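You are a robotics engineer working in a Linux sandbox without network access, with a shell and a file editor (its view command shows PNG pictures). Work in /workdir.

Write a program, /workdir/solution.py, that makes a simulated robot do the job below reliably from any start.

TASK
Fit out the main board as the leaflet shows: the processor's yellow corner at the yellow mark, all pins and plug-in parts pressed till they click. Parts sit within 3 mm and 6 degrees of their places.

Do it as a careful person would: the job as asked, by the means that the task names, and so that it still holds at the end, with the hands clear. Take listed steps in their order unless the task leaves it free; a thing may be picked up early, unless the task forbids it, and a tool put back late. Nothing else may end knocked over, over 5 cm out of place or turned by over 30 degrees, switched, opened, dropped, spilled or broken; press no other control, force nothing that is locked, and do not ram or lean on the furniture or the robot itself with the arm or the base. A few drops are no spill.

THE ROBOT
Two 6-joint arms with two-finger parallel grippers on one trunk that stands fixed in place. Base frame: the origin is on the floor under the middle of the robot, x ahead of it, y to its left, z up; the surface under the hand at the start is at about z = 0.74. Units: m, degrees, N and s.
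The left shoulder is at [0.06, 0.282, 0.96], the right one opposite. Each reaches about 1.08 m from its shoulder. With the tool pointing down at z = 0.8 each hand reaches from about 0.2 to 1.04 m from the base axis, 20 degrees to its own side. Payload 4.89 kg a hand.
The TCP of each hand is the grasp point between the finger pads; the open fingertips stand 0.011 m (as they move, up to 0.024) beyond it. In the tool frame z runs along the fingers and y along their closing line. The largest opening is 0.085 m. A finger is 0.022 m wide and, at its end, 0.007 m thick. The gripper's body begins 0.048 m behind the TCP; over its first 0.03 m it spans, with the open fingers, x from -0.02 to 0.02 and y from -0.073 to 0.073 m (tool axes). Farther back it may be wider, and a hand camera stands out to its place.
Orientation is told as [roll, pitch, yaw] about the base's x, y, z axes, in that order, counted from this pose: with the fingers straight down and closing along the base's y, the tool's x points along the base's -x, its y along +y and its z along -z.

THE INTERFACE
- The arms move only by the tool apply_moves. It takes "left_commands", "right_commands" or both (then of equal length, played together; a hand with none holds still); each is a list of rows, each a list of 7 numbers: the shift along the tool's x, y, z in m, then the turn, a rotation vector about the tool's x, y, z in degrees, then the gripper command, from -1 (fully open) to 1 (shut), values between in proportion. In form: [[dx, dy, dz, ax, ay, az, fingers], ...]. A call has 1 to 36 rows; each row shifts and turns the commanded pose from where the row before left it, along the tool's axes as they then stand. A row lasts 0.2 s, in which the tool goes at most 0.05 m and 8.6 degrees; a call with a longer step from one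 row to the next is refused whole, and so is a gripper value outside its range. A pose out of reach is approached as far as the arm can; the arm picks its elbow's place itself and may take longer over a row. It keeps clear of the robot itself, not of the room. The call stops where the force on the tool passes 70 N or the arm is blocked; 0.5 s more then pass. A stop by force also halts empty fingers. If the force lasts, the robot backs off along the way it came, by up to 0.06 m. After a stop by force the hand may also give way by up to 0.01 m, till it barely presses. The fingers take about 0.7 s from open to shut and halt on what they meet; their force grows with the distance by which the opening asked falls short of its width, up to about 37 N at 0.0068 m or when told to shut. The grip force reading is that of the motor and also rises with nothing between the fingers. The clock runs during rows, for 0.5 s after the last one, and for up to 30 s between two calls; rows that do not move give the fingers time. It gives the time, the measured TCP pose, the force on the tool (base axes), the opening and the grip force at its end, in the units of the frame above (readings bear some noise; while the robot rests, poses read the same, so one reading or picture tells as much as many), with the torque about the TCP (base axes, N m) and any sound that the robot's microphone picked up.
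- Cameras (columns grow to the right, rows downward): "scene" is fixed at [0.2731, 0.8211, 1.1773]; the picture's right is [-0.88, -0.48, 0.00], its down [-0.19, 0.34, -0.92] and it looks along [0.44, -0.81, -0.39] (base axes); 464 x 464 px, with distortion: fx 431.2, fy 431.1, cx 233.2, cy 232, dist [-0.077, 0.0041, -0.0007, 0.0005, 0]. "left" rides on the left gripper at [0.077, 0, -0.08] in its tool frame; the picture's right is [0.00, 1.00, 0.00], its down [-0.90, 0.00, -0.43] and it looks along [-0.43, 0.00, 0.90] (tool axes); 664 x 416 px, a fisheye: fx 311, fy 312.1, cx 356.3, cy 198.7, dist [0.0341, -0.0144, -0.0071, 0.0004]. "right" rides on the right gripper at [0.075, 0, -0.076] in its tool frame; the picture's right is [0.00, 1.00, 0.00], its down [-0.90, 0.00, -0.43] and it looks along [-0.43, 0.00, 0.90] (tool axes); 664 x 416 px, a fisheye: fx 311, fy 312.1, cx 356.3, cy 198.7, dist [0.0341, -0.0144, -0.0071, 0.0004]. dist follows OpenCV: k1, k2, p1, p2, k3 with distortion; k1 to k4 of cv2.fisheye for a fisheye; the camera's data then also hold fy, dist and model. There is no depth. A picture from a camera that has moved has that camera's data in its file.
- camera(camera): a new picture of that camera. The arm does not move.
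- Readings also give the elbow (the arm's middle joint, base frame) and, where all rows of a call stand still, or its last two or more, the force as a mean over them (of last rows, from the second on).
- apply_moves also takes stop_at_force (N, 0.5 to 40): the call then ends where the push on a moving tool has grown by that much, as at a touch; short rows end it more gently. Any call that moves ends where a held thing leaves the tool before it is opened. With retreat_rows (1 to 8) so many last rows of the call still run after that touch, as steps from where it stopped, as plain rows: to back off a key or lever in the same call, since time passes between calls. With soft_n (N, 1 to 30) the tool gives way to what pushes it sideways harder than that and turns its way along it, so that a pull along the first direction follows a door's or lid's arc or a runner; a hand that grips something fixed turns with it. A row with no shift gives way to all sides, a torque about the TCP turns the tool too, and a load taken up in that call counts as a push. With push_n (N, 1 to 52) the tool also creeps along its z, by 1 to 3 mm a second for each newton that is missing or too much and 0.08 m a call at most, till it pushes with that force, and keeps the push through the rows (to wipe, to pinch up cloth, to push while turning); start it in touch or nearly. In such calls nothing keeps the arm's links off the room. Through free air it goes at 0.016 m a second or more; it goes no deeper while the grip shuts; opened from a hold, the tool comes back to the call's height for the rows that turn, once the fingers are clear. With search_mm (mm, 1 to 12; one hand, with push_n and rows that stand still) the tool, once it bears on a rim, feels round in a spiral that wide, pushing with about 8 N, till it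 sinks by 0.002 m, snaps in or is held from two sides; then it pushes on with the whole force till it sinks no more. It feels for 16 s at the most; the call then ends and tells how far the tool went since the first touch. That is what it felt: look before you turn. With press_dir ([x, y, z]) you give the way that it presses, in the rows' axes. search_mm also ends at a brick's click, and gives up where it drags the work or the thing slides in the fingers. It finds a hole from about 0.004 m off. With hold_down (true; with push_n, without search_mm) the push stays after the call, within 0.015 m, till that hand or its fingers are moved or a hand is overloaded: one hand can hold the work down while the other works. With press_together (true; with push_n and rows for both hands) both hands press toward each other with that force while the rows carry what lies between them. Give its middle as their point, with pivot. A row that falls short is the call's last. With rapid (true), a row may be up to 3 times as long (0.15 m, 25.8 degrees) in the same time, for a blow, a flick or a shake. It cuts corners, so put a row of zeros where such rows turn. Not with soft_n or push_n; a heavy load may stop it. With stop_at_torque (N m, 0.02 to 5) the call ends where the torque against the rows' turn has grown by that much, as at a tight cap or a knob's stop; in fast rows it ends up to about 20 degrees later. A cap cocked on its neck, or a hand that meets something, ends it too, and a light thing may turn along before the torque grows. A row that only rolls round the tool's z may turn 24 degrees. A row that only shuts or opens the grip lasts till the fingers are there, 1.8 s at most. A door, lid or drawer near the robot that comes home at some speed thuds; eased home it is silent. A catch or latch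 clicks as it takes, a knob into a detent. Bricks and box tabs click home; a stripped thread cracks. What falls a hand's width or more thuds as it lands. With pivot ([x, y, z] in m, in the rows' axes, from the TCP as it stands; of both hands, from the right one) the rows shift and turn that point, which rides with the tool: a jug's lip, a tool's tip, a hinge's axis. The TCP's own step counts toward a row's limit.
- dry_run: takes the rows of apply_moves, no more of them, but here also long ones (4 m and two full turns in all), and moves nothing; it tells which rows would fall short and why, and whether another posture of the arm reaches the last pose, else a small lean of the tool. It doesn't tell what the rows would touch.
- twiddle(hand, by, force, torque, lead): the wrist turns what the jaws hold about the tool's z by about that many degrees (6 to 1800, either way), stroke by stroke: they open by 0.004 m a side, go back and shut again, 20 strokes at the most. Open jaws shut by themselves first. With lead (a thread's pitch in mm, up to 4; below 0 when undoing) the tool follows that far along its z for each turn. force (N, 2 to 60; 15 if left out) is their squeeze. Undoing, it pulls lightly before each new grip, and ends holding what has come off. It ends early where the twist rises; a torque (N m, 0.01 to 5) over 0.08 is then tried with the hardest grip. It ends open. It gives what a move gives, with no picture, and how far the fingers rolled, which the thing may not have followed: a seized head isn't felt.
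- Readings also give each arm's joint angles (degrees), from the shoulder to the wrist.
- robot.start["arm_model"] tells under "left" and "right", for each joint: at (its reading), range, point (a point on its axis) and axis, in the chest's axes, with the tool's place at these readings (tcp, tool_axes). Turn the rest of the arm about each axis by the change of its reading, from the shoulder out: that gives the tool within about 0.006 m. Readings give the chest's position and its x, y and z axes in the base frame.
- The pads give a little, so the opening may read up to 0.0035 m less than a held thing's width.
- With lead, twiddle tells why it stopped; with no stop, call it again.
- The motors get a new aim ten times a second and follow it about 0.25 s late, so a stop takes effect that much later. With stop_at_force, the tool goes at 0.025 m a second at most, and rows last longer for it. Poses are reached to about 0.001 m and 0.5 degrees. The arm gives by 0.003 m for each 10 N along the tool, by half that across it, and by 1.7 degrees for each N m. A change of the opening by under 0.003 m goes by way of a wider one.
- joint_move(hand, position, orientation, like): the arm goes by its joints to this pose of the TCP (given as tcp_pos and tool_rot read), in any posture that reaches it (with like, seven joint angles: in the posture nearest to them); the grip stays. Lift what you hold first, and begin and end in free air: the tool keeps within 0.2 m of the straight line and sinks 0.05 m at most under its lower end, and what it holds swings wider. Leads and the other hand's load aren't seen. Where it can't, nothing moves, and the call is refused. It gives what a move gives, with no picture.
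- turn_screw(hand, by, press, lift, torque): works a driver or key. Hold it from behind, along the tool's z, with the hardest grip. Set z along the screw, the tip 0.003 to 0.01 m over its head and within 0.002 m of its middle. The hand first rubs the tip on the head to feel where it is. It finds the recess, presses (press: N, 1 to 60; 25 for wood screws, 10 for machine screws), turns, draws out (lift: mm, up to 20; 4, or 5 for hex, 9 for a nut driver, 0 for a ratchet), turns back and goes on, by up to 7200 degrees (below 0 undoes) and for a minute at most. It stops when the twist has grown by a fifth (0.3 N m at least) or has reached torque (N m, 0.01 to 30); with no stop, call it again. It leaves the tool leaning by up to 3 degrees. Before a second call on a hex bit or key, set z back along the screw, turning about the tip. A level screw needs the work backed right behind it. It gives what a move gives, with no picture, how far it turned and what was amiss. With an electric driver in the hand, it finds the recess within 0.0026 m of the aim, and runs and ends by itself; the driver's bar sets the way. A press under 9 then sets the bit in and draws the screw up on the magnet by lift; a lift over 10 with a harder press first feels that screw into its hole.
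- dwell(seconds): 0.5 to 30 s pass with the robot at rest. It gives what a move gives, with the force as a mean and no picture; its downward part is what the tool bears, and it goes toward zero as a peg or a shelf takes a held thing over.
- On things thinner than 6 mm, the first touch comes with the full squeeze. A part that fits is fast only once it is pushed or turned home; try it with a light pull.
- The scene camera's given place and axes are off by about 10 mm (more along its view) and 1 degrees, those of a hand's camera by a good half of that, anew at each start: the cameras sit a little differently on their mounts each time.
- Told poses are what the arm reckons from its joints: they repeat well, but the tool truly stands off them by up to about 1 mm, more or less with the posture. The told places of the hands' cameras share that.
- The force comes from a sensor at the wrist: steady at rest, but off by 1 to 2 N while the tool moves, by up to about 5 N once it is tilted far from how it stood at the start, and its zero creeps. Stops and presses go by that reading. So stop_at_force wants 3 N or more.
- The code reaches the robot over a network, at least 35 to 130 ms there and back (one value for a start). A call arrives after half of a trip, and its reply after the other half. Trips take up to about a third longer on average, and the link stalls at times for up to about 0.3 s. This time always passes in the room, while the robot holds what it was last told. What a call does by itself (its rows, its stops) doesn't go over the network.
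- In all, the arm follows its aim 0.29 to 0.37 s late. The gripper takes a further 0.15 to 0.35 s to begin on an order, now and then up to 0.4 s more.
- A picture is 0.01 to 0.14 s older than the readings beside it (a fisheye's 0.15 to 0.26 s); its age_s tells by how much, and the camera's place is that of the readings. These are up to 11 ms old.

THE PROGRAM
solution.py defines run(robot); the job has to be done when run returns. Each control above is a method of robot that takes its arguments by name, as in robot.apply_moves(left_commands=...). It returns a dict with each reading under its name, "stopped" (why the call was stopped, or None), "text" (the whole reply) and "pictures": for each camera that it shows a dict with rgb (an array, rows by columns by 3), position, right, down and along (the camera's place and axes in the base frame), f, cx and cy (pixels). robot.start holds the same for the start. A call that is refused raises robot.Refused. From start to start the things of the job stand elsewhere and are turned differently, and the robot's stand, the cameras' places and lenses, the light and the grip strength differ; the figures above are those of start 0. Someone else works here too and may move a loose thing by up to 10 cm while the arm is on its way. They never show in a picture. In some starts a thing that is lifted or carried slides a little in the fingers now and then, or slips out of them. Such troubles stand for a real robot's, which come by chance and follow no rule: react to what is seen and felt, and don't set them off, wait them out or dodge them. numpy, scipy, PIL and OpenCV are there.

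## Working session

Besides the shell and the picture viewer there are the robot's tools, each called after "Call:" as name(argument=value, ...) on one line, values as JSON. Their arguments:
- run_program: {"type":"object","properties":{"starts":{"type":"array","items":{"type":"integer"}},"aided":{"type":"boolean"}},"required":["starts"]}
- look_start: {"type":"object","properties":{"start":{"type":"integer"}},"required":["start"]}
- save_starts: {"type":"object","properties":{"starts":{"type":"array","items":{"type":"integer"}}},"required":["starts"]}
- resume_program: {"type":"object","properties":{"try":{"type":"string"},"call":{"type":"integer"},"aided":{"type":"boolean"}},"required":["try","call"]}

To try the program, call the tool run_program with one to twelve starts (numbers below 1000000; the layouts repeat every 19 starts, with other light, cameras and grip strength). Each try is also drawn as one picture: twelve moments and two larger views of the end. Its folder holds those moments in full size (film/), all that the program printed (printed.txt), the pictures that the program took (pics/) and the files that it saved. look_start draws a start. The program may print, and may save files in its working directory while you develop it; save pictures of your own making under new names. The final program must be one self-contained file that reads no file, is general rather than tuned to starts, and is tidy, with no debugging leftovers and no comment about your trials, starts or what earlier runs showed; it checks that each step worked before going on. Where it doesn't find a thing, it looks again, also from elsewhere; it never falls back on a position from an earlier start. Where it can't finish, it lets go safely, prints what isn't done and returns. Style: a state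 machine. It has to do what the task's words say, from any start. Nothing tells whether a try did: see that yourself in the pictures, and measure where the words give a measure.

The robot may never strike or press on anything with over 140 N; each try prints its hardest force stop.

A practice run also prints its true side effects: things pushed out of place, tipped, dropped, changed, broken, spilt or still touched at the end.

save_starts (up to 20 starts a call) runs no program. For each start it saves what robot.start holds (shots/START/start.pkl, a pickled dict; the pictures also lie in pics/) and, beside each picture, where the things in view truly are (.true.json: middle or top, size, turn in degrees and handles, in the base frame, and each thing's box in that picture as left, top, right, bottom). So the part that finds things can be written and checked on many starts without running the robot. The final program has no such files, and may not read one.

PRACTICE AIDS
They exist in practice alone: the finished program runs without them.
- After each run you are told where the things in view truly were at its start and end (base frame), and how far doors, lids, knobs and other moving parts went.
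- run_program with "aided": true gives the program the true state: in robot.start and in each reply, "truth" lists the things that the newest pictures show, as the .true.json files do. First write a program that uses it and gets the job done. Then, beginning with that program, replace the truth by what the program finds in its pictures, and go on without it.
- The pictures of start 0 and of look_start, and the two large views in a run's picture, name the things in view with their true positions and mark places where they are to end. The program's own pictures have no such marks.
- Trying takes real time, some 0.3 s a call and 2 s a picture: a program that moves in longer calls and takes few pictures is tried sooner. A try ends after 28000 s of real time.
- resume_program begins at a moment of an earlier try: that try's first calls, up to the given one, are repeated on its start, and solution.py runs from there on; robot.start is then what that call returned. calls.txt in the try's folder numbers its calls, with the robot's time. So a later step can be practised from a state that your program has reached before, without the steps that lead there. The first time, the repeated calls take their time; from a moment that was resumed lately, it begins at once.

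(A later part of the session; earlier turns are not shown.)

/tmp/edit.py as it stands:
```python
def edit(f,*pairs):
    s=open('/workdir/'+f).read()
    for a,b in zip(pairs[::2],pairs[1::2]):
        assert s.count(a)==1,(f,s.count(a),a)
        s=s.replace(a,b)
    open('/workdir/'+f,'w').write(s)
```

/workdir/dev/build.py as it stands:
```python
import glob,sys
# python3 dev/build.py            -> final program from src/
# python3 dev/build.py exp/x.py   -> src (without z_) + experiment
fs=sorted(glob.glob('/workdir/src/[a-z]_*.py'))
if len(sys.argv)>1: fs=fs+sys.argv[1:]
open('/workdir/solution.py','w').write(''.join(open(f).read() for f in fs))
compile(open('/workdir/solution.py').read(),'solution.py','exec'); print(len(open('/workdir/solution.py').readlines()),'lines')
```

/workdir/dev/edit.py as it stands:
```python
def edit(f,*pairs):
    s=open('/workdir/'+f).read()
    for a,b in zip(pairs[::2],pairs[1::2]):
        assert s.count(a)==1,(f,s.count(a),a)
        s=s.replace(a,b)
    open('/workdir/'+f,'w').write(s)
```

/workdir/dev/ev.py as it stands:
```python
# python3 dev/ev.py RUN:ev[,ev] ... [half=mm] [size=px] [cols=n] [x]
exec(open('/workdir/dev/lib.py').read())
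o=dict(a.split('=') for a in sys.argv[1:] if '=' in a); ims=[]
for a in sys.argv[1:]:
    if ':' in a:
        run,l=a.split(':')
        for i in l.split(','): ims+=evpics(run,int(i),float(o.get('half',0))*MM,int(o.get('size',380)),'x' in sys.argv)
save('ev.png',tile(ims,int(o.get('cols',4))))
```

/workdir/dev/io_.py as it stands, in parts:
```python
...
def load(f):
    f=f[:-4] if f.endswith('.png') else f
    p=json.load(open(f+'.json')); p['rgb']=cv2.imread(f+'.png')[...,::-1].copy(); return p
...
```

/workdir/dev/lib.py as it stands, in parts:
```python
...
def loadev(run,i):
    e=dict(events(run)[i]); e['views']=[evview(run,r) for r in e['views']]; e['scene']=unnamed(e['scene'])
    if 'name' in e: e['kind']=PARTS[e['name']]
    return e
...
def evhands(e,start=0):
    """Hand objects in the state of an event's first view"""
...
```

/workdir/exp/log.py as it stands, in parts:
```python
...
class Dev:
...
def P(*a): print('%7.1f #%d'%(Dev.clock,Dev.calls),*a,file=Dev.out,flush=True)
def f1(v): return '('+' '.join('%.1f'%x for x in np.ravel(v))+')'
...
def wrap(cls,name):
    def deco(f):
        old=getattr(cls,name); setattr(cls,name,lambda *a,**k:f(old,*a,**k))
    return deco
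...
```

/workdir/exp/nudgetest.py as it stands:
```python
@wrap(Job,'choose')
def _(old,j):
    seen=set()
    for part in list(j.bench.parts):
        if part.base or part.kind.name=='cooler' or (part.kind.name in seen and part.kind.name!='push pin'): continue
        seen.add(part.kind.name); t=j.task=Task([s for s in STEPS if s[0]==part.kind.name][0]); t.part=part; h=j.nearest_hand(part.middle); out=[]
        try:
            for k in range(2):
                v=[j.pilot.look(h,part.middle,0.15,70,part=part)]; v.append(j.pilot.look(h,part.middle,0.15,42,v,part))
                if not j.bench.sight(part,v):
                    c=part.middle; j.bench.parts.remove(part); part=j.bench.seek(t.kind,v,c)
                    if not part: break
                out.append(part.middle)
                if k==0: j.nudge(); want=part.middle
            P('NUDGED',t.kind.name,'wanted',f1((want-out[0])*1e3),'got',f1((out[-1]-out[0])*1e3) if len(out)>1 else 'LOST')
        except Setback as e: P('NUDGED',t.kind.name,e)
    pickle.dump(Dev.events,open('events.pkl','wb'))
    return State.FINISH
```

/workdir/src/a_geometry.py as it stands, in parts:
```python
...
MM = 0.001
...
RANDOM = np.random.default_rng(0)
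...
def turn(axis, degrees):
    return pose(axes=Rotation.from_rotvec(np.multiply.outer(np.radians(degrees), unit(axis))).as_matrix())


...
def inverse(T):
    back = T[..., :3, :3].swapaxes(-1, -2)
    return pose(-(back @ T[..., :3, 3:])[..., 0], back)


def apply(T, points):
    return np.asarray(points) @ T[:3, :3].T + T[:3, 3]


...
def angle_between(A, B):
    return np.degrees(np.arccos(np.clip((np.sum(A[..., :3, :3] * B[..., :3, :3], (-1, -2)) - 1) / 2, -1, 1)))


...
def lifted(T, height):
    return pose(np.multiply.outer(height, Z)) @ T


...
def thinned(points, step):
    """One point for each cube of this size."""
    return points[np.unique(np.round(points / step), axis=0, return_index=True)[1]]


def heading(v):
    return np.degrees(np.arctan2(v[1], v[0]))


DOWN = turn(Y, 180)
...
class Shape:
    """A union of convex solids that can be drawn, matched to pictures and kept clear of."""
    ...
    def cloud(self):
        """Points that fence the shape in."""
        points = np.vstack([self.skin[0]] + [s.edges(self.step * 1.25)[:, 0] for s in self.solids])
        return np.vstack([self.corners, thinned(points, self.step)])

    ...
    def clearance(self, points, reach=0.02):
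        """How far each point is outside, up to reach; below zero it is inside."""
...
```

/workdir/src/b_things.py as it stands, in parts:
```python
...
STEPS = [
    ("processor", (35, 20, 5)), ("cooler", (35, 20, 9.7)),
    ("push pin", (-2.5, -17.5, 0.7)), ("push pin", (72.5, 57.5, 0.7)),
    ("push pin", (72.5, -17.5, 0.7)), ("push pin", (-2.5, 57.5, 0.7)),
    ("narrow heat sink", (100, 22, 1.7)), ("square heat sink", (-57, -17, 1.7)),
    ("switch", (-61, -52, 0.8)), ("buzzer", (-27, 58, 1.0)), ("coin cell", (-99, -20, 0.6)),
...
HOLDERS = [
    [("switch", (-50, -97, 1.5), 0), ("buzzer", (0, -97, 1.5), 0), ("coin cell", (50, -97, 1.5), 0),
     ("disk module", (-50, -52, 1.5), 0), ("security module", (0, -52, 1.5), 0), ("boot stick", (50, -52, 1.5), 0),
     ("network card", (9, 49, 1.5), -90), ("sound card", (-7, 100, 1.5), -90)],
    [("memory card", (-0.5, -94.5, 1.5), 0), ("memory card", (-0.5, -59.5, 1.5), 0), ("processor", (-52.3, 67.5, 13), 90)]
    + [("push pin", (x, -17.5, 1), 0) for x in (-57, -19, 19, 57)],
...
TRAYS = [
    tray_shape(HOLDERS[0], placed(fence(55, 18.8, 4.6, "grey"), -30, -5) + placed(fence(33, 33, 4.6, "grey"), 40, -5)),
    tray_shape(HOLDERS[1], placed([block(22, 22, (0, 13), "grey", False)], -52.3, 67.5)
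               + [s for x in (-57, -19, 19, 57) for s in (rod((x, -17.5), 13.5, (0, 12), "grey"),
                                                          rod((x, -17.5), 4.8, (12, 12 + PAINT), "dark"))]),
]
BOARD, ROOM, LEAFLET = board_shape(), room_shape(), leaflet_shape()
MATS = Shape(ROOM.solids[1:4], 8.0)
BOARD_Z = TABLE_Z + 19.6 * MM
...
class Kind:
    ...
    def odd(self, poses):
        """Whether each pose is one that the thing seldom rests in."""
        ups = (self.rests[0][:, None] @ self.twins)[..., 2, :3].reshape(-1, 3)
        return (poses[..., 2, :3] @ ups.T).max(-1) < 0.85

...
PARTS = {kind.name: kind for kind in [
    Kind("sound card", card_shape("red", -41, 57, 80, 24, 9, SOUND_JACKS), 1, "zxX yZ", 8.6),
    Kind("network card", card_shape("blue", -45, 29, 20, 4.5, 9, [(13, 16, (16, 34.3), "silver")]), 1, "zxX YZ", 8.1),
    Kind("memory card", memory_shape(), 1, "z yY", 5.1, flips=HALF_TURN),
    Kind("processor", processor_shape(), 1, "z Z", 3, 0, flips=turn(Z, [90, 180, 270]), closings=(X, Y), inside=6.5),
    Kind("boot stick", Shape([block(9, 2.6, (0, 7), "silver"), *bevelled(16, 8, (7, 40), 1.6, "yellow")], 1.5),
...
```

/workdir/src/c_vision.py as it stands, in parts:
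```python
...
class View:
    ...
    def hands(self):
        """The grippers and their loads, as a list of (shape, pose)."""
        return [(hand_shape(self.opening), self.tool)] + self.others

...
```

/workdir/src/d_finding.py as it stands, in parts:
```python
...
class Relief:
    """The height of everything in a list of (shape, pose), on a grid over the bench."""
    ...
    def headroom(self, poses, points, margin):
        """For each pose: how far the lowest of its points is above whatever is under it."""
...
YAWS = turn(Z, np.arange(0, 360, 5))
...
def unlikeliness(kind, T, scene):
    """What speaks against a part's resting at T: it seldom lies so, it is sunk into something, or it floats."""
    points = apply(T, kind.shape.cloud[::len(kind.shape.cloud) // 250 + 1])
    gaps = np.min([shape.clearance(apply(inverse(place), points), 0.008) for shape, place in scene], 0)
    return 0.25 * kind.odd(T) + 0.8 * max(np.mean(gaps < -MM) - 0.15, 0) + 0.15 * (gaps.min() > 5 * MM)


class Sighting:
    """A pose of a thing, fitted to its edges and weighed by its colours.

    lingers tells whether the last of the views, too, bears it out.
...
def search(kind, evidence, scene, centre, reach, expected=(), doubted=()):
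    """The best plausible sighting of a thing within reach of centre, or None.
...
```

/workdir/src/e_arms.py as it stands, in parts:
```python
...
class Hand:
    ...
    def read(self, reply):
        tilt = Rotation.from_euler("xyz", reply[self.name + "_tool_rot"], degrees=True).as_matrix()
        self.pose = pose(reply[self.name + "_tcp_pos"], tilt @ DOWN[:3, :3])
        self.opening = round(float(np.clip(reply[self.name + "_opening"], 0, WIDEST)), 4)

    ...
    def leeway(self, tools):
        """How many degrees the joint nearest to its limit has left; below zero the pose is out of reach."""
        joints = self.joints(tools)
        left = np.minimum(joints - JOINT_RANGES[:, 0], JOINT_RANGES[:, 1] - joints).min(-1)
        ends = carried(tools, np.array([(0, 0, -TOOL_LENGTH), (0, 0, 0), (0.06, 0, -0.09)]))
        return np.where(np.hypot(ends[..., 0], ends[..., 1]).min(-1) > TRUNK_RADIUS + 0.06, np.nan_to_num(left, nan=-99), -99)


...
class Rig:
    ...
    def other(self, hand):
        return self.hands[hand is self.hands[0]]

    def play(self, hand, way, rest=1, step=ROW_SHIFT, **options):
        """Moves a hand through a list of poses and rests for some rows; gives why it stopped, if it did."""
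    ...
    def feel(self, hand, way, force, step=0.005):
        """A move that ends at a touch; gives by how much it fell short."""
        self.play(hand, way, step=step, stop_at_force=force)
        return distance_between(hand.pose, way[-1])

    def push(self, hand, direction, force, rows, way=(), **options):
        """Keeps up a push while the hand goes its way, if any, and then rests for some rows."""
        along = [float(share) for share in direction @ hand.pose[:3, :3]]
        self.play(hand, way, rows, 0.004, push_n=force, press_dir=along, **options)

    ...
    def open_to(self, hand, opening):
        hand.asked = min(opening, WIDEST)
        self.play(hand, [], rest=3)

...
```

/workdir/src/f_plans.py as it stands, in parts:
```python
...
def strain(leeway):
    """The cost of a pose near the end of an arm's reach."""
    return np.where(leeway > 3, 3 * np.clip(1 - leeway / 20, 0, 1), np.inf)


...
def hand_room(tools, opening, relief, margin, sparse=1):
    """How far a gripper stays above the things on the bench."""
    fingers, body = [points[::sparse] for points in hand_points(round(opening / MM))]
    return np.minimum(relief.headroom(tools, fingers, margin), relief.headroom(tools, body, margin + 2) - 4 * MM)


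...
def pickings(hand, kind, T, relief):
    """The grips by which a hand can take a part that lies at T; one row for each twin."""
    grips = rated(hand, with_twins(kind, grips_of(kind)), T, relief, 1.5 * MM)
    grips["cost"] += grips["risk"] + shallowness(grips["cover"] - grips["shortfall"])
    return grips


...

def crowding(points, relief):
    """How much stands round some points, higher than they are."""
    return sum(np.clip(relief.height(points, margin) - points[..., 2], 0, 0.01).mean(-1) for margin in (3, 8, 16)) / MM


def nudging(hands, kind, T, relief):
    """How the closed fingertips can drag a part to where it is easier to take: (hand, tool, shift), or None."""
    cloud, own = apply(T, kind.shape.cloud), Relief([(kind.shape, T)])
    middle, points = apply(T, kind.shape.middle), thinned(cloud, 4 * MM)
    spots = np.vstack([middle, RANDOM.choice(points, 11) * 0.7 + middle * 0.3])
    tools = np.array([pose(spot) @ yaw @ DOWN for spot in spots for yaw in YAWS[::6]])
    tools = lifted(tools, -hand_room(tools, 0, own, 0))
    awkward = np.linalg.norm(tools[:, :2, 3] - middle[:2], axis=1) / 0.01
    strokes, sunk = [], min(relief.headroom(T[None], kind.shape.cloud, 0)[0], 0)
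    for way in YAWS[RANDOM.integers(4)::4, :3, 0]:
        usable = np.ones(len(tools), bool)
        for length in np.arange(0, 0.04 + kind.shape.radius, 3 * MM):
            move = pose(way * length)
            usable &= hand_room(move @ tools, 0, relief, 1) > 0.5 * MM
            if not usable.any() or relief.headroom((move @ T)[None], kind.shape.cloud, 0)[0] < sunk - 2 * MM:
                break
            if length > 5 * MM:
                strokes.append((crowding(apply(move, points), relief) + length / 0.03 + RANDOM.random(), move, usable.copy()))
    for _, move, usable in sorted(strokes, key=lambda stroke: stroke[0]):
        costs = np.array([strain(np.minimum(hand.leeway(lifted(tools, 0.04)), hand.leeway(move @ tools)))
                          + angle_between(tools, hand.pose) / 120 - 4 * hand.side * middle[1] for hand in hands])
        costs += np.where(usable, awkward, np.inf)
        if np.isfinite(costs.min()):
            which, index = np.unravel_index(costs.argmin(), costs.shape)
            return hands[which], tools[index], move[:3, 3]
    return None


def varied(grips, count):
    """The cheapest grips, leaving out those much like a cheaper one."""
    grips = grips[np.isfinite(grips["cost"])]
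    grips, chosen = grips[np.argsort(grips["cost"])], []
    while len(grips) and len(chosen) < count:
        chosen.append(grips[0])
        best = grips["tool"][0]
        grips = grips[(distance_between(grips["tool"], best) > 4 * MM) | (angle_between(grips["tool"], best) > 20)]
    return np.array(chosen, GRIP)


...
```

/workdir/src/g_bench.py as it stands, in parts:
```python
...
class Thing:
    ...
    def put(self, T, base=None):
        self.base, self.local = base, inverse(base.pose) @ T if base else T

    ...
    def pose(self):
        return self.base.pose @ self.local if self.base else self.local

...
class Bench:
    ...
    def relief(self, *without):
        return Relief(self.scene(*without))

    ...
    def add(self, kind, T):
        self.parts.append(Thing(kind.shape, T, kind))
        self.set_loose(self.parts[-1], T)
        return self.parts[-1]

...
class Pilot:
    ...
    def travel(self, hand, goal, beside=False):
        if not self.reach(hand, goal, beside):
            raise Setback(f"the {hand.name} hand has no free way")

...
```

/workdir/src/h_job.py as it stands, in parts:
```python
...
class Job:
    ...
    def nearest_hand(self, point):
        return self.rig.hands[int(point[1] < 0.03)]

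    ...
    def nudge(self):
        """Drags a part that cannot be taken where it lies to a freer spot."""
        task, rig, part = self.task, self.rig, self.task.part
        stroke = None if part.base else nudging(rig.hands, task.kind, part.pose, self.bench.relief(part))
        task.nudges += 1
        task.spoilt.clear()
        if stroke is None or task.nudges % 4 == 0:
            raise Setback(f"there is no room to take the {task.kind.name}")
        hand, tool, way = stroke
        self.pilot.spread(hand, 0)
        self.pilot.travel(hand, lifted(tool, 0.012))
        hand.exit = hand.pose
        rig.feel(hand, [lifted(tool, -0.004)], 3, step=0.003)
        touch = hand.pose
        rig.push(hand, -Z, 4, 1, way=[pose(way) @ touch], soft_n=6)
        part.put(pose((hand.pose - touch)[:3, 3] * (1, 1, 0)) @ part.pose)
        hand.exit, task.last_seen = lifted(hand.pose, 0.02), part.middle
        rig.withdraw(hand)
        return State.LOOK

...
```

```bash
cd /workdir && python3 - <<'E'
import sys; sys.path.insert(0,'dev')
from edit import edit
edit('src/d_finding.py','''    """What speaks against a part's resting at T: it seldom lies so, it is sunk into something, or it floats."""
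    points = apply(T, kind.shape.cloud[::len(kind.shape.cloud) // 250 + 1])
    gaps = np.min([shape.clearance(apply(inverse(place), points), 0.008) for shape, place in scene], 0)
    return 0.25 * kind.odd(T) + 0.8 * max(np.mean(gaps < -MM) - 0.15, 0) + 0.15 * (gaps.min() > 5 * MM)
''','''    """What speaks against a part's resting at T: it seldom lies so, it is sunk into something, or it floats."""
    feet = [apply(place, np.multiply(foot, MM)) for shape, place in scene for name, foot, *_ in PLACES.get(shape, ())
            if name == kind.name]
    if T[2, 2] > 0.95 and any(np.linalg.norm((T[:3, 3] - foot) * (1, 1, 0.4)) < 4 * MM for foot in feet):
        return 0.0
    points = apply(T, kind.shape.cloud[::len(kind.shape.cloud) // 250 + 1])
    gaps = np.min([shape.clearance(apply(inverse(place), points), 0.008) for shape, place in scene], 0)
    return 0.25 * kind.odd(T) + 1.2 * max(np.mean(gaps < -MM) - 0.08, 0) + 0.1 * (gaps.min() > 5 * MM)
''')
edit('src/b_things.py','''MATS = Shape(''','''PLACES = {BOARD: STEPS, **dict(zip(TRAYS, HOLDERS))}
MATS = Shape(''')
s=open('src/f_plans.py').read()
a=s.index('def nudging('); b=s.index('def varied(')
s=s[:a]+'''def tips_behind(middle, way, own, relief):
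    """The tool poses that set the closed fingertips down just behind a part, whose relief is own."""
    yaws = turn(Z, heading(way) + np.arange(0, 360, 90))
    for yaw in yaws:
        tools = pose(middle - np.outer(np.arange(0.008, 0.09, 2 * MM), way)) @ yaw @ DOWN
        tools = lifted(tools, 1.5 * MM - hand_room(tools, 0, relief, 1))
        clear = hand_room(tools, 0, own, 1) > 0
        bearing = hand_room(pose(8 * MM * way) @ tools, 0, own, 0) < -2.5 * MM
        yield from tools[clear & bearing][:1]


def nudging(hands, kind, T, relief):
    """How the closed fingertips can push or drag a part to where it is easier to take: (hand, tool, shift), or None."""
    own, middle = Relief([(kind.shape, T)]), apply(T, kind.shape.middle)
    points = thinned(apply(T, kind.shape.cloud), 4 * MM)
    spots = np.vstack([middle, RANDOM.choice(points, 11) * 0.7 + middle * 0.3])
    on_top = np.array([pose(spot) @ yaw @ DOWN for spot in spots for yaw in YAWS[::6]])
    on_top = lifted(on_top, -hand_room(on_top, 0, own, 0) - 2.5 * MM)
    strokes, sunk = [], min(relief.headroom(T[None], kind.shape.cloud, 0)[0], 0)
    for way in YAWS[RANDOM.integers(3)::3, :3, 0]:
        tools = np.array([*on_top, *tips_behind(middle, way, own, relief)])
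        dragging = np.arange(len(tools)) < len(on_top)
        awkward = dragging * (4 + np.linalg.norm(tools[:, :2, 3] - middle[:2], axis=1) / 0.01)
        for length in np.arange(0, 0.04 + kind.shape.radius, 3 * MM):
            move = pose(way * length)
            awkward[hand_room(move @ tools, 0, relief, 1) < 0.5 * MM - 2.5 * MM * dragging] = np.inf
            if np.isinf(awkward).all() or relief.headroom((move @ T)[None], kind.shape.cloud, -1)[0] < sunk - 2 * MM:
                break
            if length > 8 * MM:
                cost = crowding(apply(move, points), relief) + awkward.min() + abs(length - 0.02) / 0.02 + 2 * RANDOM.random()
                strokes.append((cost, move, tools, awkward.copy()))
    for _, move, tools, awkward in sorted(strokes, key=lambda stroke: stroke[0]):
        costs = np.array([strain(np.minimum(hand.leeway(lifted(tools, 0.04)), hand.leeway(move @ tools)))
                          + angle_between(tools, hand.pose) / 120 - 4 * hand.side * middle[1] for hand in hands]) + awkward
        if np.isfinite(costs.min()):
            which, index = np.unravel_index(costs.argmin(), costs.shape)
            return hands[which], tools[index], move[:3, 3]
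    return None


'''+s[b:]
s=s.replace('''    yaws = turn(Z, heading(way) + np.arange(0, 360, 90))
    for yaw in yaws:
''','''    for yaw in turn(Z, heading(way) + np.arange(0, 360, 90)):
''')
open('src/f_plans.py','w').write(s)
edit('src/h_job.py','''        """Drags a part that cannot be taken where it lies to a freer spot."""''','''        """Moves a part that cannot be taken where it lies to a freer spot, from behind or by a fingertip on top."""''',
'''        self.pilot.travel(hand, lifted(tool, 0.012))
        hand.exit = hand.pose
        rig.feel(hand, [lifted(tool, -0.004)], 3, step=0.003)
        touch = hand.pose
        rig.push(hand, -Z, 4, 1, way=[pose(way) @ touch], soft_n=6)
        part.put(pose((hand.pose - touch)[:3, 3] * (1, 1, 0)) @ part.pose)
''','''        self.pilot.travel(hand, lifted(tool, 0.02))
        hand.exit = hand.pose
        rig.feel(hand, [tool], 3, step=0.003)
        start = hand.pose
        if hand_room(tool[None], 0, Relief([(part.shape, part.pose)]), 0)[0] < 0:
            rig.push(hand, -Z, 4, 1, way=[pose(way) @ start], soft_n=6)
        else:
            rig.feel(hand, [pose(way) @ lifted(start, 0.5 * MM)], 5)
        part.put(pose((hand.pose - start)[:3, 3] * (1, 1, 0)) @ part.pose)
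''')
E
cat > dev/t_nudge.py <<'E'
exec(open('/workdir/dev/lib.py').read())
for a in sys.argv[1:]:
    run,ii=a.split(':')
    for i in ii.split(','):
        e=loadev(run,int(i)); k=PARTS[e['name']]; hands=evhands(e); rel=Relief(e['scene']); t0=time.time()
        for rep in range(2):
            s=nudging(hands,k,e['pose'],rel)
            if s is None: print(run,i,k.name,None); continue
            h,tool,way=s; T2=pose(way)@e['pose']
            print(run,i,k.name,h.name,'way',np.round(way*1e3),'drag' if hand_room(tool[None],0,Relief([(k.shape,e['pose'])]),0)[0]<0 else 'push','cost before %.1f after %.1f'%tuple(min(pickings(x,k,T,rel)['cost'].min() for x in hands) for T in (e['pose'],T2)),'%.1fs'%(time.time()-t0))
E
python3 dev/build.py exp/log.py exp/nudgetest.py && python3 dev/t_nudge.py 014_start24:68 015_start47:18,26 016_start9:11,13,15
```

```text
2749 lines
014_start24 68 sound card left way [-8. -4.  0.] push cost before inf after 23.0 1.0s
014_start24 68 sound card right way [ 9. -2.  0.] push cost before inf after inf 1.2s
015_start47 18 push pin right way [-7. -6.  0.] push cost before 16.7 after 21.0 0.7s
015_start47 18 push pin right way [-7. -6.  0.] push cost before 16.7 after 21.0 1.0s
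015_start47 26 push pin right way [-7. -6.  0.] push cost before 14.9 after 19.7 0.5s
015_start47 26 push pin right way [-7. -6.  0.] push cost before 14.9 after 19.7 0.8s
016_start9 11 push pin right way [ 21. -21.   0.] push cost before 5.0 after 4.9 0.8s
016_start9 11 push pin right way [ 17. -21.   0.] push cost before 5.0 after 4.9 1.4s
016_start9 13 push pin right way [ 16. -13.   0.] drag cost before 16.2 after 12.5 0.6s
016_start9 13 push pin right way [ 15. -15.   0.] drag cost before 16.2 after 12.5 1.1s
016_start9 15 push pin right way [-9.  2.  0.] drag cost before 16.1 after 18.5 0.3s
016_start9 15 push pin right way [-7. -6.  0.] push cost before 16.1 after 20.7 0.7s
```

```bash
cd /workdir && python3 - <<'E'
s=open('src/f_plans.py').read()
a=s.index('def crowding('); b=s.index('def tips_behind(')
s=s[:a]+s[b:]
a=s.index('def nudging('); b=s.index('def varied(')
s=s[:a]+'''def nudging(hand, kind, T, relief):
    """How the closed fingertips can push or drag a part to where it is easier to take: (tool, shift), or None."""
    own, middle = Relief([(kind.shape, T)]), apply(T, kind.shape.middle)
    spots = np.vstack([middle, RANDOM.choice(apply(T, kind.shape.cloud), 11) * 0.7 + middle * 0.3])
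    on_top = np.array([pose(spot) @ yaw @ DOWN for spot in spots for yaw in YAWS[::6]])
    on_top = lifted(on_top, -hand_room(on_top, 0, own, 0) - 2.5 * MM)
    strokes, sunk = [], min(relief.headroom(T[None], kind.shape.cloud, -1)[0], 0)
    for way in YAWS[RANDOM.integers(5)::5, :3, 0]:
        tools = np.array([*on_top, *tips_behind(middle, way, own, relief)])
        dragging = np.arange(len(tools)) < len(on_top)
        awkward = dragging * (4 + np.linalg.norm(tools[:, :2, 3] - middle[:2], axis=1) / 0.01) \\
            + strain(hand.leeway(lifted(tools, 0.04))) + angle_between(tools, hand.pose) / 120
        free = []
        for length in np.arange(0, 0.04, 3 * MM):
            move = pose(way * length)
            blocked = hand_room(move @ tools, 0, relief, 1) < 0.5 * MM - 2.5 * MM * dragging
            awkward[blocked | (hand.leeway(move @ tools) < 3)] = np.inf
            if np.isinf(awkward).all() or relief.headroom((move @ T)[None], kind.shape.cloud, -1)[0] < sunk - 2 * MM:
                break
            free.append((awkward.min(), tools[awkward.argmin()], move))
        for cost, tool, move in free[:2:-7]:
            cost += min(pickings(hand, kind, move @ T, relief)["cost"].min(), 60) + 2 * RANDOM.random()
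            strokes.append((cost, tool, move[:3, 3]))
    return min(strokes, key=lambda stroke: stroke[0])[1:] if strokes else None


'''+s[b:]
open('src/f_plans.py','w').write(s)
import sys; sys.path.insert(0,'dev')
from edit import edit
edit('src/h_job.py','''        stroke = None if part.base else nudging(rig.hands, task.kind, part.pose, self.bench.relief(part))
''','''        hand = self.nearest_hand(part.middle)
        stroke = None if part.base else nudging(hand, task.kind, part.pose, self.bench.relief(part))
''','''        hand, tool, way = stroke
''','''        tool, way = stroke
''')
edit('dev/t_nudge.py','s=nudging(hands,k','h=hands[int(e["pose"][1,3]<0.03)]; s=nudging(h,k','h,tool,way=s','tool,way=s')
E
python3 dev/build.py exp/log.py exp/nudgetest.py && python3 dev/t_nudge.py 014_start24:68 015_start47:18,26 016_start9:11,13,15; wc -l src/*.py | tail -9
```

```text
2742 lines
014_start24 68 sound card left way [11.  4.  0.] push cost before inf after inf 0.8s
014_start24 68 sound card left way [11.  4.  0.] push cost before inf after inf 1.0s
015_start47 18 push pin left way [ -7. -10.   0.] drag cost before 16.7 after 19.3 0.9s
015_start47 18 push pin left way [-6.  7.  0.] drag cost before 16.7 after 12.7 1.4s
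015_start47 26 push pin left way [ -4. -14.   0.] drag cost before 14.9 after 12.5 0.6s
015_start47 26 push pin left way [-20.   5.   0.] drag cost before 14.9 after inf 1.0s
016_start9 11 push pin left way [  9. -16.   0.] push cost before 5.0 after 4.9 2.2s
016_start9 11 push pin left way [ -0. -18.   0.] push cost before 5.0 after 5.0 4.4s
016_start9 13 push pin left way [-16.  -8.   0.] drag cost before 16.2 after 11.3 1.5s
016_start9 13 push pin left way [-38. -10.   0.] drag cost before 16.2 after 12.4 2.7s
016_start9 15 push pin left way [ -7. -10.   0.] drag cost before 16.1 after 18.8 0.6s
016_start9 15 push pin left way [-4.  8.  0.] drag cost before 16.1 after 19.5 1.2s
   311 src/a_geometry.py
   312 src/b_things.py
   260 src/c_vision.py
   346 src/d_finding.py
   218 src/e_arms.py
   392 src/f_plans.py
   308 src/g_bench.py
   482 src/h_job.py
  2629 total
```

```bash
cd /workdir && sed -n 186,196p dev/lib.py | cut -c1-220; python3 dev/ev.py 015_start47:18,26 016_start9:15 014_start24:68 half=45 size=300 cols=4
```

```text
    e=loadev(run,i); sh=e['kind'].shape; T=e['pose'] if T is None else T; c=apply(T,sh.middle)
    return [draw(v,[(sh,T)]+(e['scene'][1:5] if extra else []),c,half or sh.radius*1.2+0.005,size,around=e['scene'],text=f'{run[4:]} ev{i} {e["tag"]} #{v.call}{v.hand[0]}') for v in e['views']]
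def evhands(e,start=0):
    """Hand objects in the state of an event's first view"""
    st=pickle.load(open(f'/workdir/shots/{start}/start.pkl','rb')); H={h:Hand(h,st) for h in('left','right')}; v=e['views'][0]
    a=H[v.hand]; b=H['left' if v.hand=='right' else 'right']; a.pose,a.opening,a.lens=v.tool,v.opening,v.lens; a.asked=a.opening
    b.pose=v.others[0][1]; b.opening=b.asked=round(2*(v.others[0][0].solids[0].span[0]+0.1*MM),4)
    for w in e['views']:
        if w.hand==b.name: b.lens=w.lens
    if e['tag']=='load': a.load=Thing(e['kind'].shape,e['pose'],e['kind']); a.load.put(e['pose'],a); a.asked=0
    return a,b
```

View /workdir/v/ev.png

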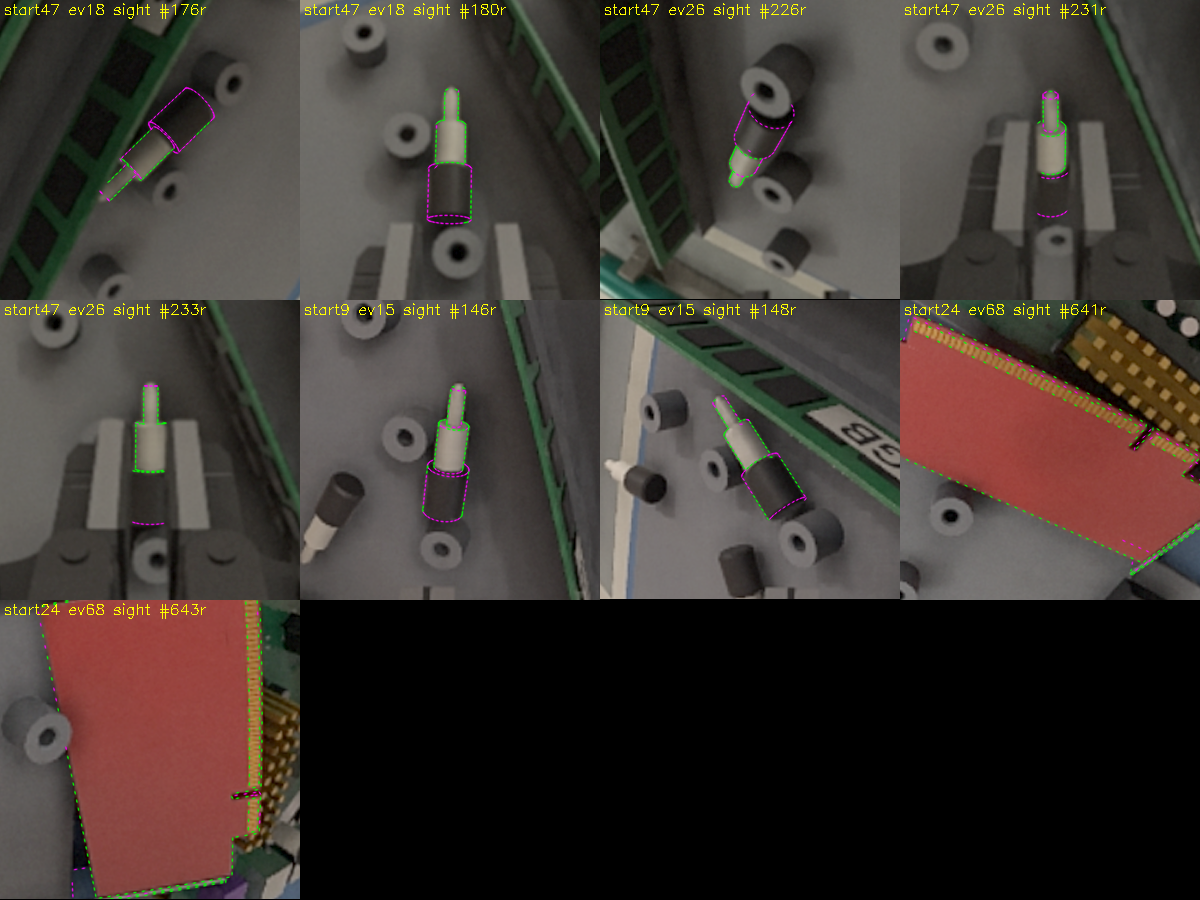

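```bash
cd /workdir && grep -h -B3 "RECOVER the .* slipped" runs/01[2345]_*/log.txt | grep -v "^--" | cut -c1-150 | sed 's/F (.*) op/op/' | grep -v "sight\|plan\|anchor" | head -60
```

```text
  260.0 #122   HAND_OVER  w13 tip(0,-9,33) t15 g6.5 s0.0 c2.9
  262.5 #123      l 3 {} moved (0.0 0.0 0.0)  op 22.8/22.6  
  265.4 #124      r 29 {} moved (25.6 47.8 46.9)  op 0.0/0.0 stopped in row 11 (right hand): the held thing left the tool 
  266.9 #125   RECOVER the push pin slipped out of the fingers 
  523.2 #266    load True (0.2 -0.7 -1.4)(-0.9 -0.3 -0.1) ev21 score 0.54/103 truth(-0.3 -0.2 0.7) tilt 46/46
  527.3 #268      r 7 {'stop_at_force': 4} moved (-0.5 17.3 -19.3)  op 22.4/22.6  
  529.0 #269      r 3 {} moved (0.1 -1.3 -0.7)  op 12.5/0.0  
  529.0 #269   RECOVER the push pin slipped out of the fingers 
  485.2 #233   CARRY  
  485.2 #233   ALIGN  w13 tip(0,-0,34) v4.6 t0 g6.5 s0.0 c3.8
  487.3 #234      l 17 {} moved (56.1 8.5 -22.5)  op 0.0/0.0 stopped in row 7 (left hand): the held thing left the tool ['heard: thu
  488.8 #235   RECOVER the push pin slipped out of the fingers 
  784.7 #388   CARRY  
  784.7 #388   ALIGN  w14 tip(-8,-5,9) v7.1 t0 g4.0 s0.0 c4.1
  792.7 #390      l 11 {} moved (-150.9 -158.2 30.3)  op 0.0/0.0 stopped in row 11 (left hand): the held thing left the tool 
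  794.2 #391   RECOVER the buzzer slipped out of the fingers 
  940.5 #460   CARRY  
  940.5 #460   ALIGN  w6 tip(1,-0,21) v10.3 t0 g6.5 s0.0 c1.1
  943.0 #461      l 16 {} moved (41.5 -89.6 40.2)  op 0.0/0.0 stopped in row 10 (left hand): the held thing left the tool 
  944.6 #462   RECOVER the disk module slipped out of the fingers 
  549.8 #265   HAND_OVER  w13 tip(0,0,26) v8.8 t0 g6.5 s0.0 c1.6
  551.3 #266      l 3 {} moved (0.1 0.0 0.0)  op 22.4/22.6  
  553.6 #267      r 34 {} moved (17.0 25.0 35.3)  op 0.0/0.0 stopped in row 9 (right hand): the held thing left the tool ['heard: th
  555.0 #268   RECOVER the push pin slipped out of the fingers 
  654.3 #319   CARRY  
  654.3 #319   ALIGN  w50 tip(0,-0,5) v8.5 t0 g1.6 s0.0 c9.0
  662.5 #321      l 28 {} moved (1.7 -69.1 59.0)  op 0.0/0.0 stopped in row 9 (left hand): the held thing left the tool 
  663.9 #322   RECOVER the narrow heat sink slipped out of the fingers 
 1035.1 #482      r 3 {} moved (0.0 0.0 0.0)  op 12.9/13.1  
 1043.5 #484      l 22 {} moved (-148.9 -388.4 81.7)  op 6.1/0.0 stopped in row 17 (left hand): the held thing left the tool 
 1045.0 #485      l 4 {} moved (1.8 1.3 1.1)  op 0.0/0.0  
 1045.0 #485   RECOVER the sound card slipped out of the fingers 
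  374.4 #170   CARRY  
  374.4 #170   ALIGN  w13 tip(-0,-2,26) v5.4 t45 g6.5 s0.0 c6.2
  380.0 #171      r 21 {} moved (31.7 130.8 50.9)  op 0.0/0.0 stopped in row 21 (right hand): the held thing left the tool 
  381.5 #172   RECOVER the push pin slipped out of the fingers 
 1110.1 #504   HAND_OVER  w75 tip(-2,-8,37) v10.0 t0 g4.0 s0.0 c5.7
 1112.6 #505      r 3 {} moved (0.0 0.0 0.0)  op 85.1/84.9  
 1114.7 #506      l 33 {} moved (-7.7 -0.3 135.6)  op 0.0/0.0 stopped in row 8 (left hand): the held thing left the tool 
 1116.2 #507   RECOVER the network card slipped out of the fingers 
```

```bash
cd /workdir && cat > exp/drop.py <<'E'
Dev.cap=3600; Dev.dropped=set(); Dev.rng=None
@wrap(Rig,'move')
def _(old,rig,hand,way,*a,**k):
    j=Dev.job
    if Dev.rng is None: Dev.rng=np.random.default_rng(int(rig.robot.start['pictures']['left']['rgb'].sum()))
    if hand.load and len(way)>7 and j.task.step not in Dev.dropped and not rig.other(hand).load:
        Dev.dropped.add(j.task.step); n=j.task.kind.name
        if Dev.rng.random()<{'push pin':0.25,'coin cell':0.9,'memory card':0.4}.get(n,0.55):
            m=int(min(len(way)-1,Dev.rng.integers(3,20)))
            old(rig,hand,way[:m]); P('DROP',n,'at',f1(hand.load.middle*1e3))
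            load,hand.load=hand.load,None; rig.open_to(hand,hand.opening+0.012); rig.play(hand,[lifted(hand.pose,0.02)]); hand.load=load
            rig.open_to(hand,0)
            P('DROP did not fall'); way=way[m:]
    return old(rig,hand,way,*a,**k)
E
cat > dev/drops.py <<'E'
import glob,re,sys
for f in sorted(glob.glob('/workdir/runs/'+sys.argv[1]+'/log.txt')):
    L=open(f).read().split('\n'); cur=None; out=[]
    def flush(t):
        if cur and (cur['drop'] or cur['rec'] or cur['skip']):
            bad=cur['skip'] or cur['rec']>(1 if cur['drop'] else 0) or cur['nudge'] or cur['survey'] or '-v' in sys.argv
            out.append('%s%s%s'%('*' if cur['drop'] else '',cur['name'][:9],'' if not bad else '[%.0f-%.0f r%d n%d sv%d sd%d%s]'%(cur['t'],t,cur['rec'],cur['nudge'],cur['survey'],cur['sd'],' SKIPPED' if cur['skip'] else '')))
    for l in L:
        m=re.match(r' *([\d.]+) #\d+ (.*)',l)
        if not m: continue
        t,x=float(m.group(1)),m.group(2).strip()
        if x.startswith('== CHOOSE'):
            key=x.split(' cpu')[0]
            if not cur or key!=cur['key']:
                flush(t); n=re.search(r"\[\('([a-z ]+)",x); cur=dict(key=key,name=n.group(1) if n else 'review',t=t,drop=0,rec=0,nudge=0,survey=0,sd=0,skip=0)
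        elif cur:
            for k,p in dict(drop='DROP ',rec='RECOVER',nudge='NUDGE',survey='SURVEY',sd='SET_DOWN',skip='SKIPPED').items(): cur[k]+=x.startswith(p)
    flush(t); s=open(f).read()
    print(f.split('/')[-2],'t%.0f snaps %d'%(t,s.count('heard: snap')),'CAPPED'*('CAPPED' in s),'CRASH'*('Traceback' in s),', '.join(out))
E
python3 dev/build.py exp/log.py exp/drop.py; python3 dev/drops.py '015_*'
```

```text
2738 lines
015_start29 t1190 snaps 16   
015_start30 t1158 snaps 16   
015_start31 t1949 snaps 15   coin cell[653-1545 r15 n0 sv6 sd0 SKIPPED]
015_start32 t1159 snaps 16   square he[539-607 r1 n0 sv0 sd0]
015_start33 t1234 snaps 16   push pin[331-472 r1 n0 sv0 sd0], network c[1079-1192 r1 n0 sv0 sd0]
015_start34 t1182 snaps 16   
015_start35 t1292 snaps 16   push pin[360-498 r1 n0 sv0 sd0], push pin[498-611 r1 n0 sv0 sd0]
015_start36 t1203 snaps 16   
015_start37 t1142 snaps 16   
015_start47 t1260 snaps 16   push pin[379-496 r1 n0 sv0 sd0], push pin[496-589 r1 n0 sv0 sd0]
```

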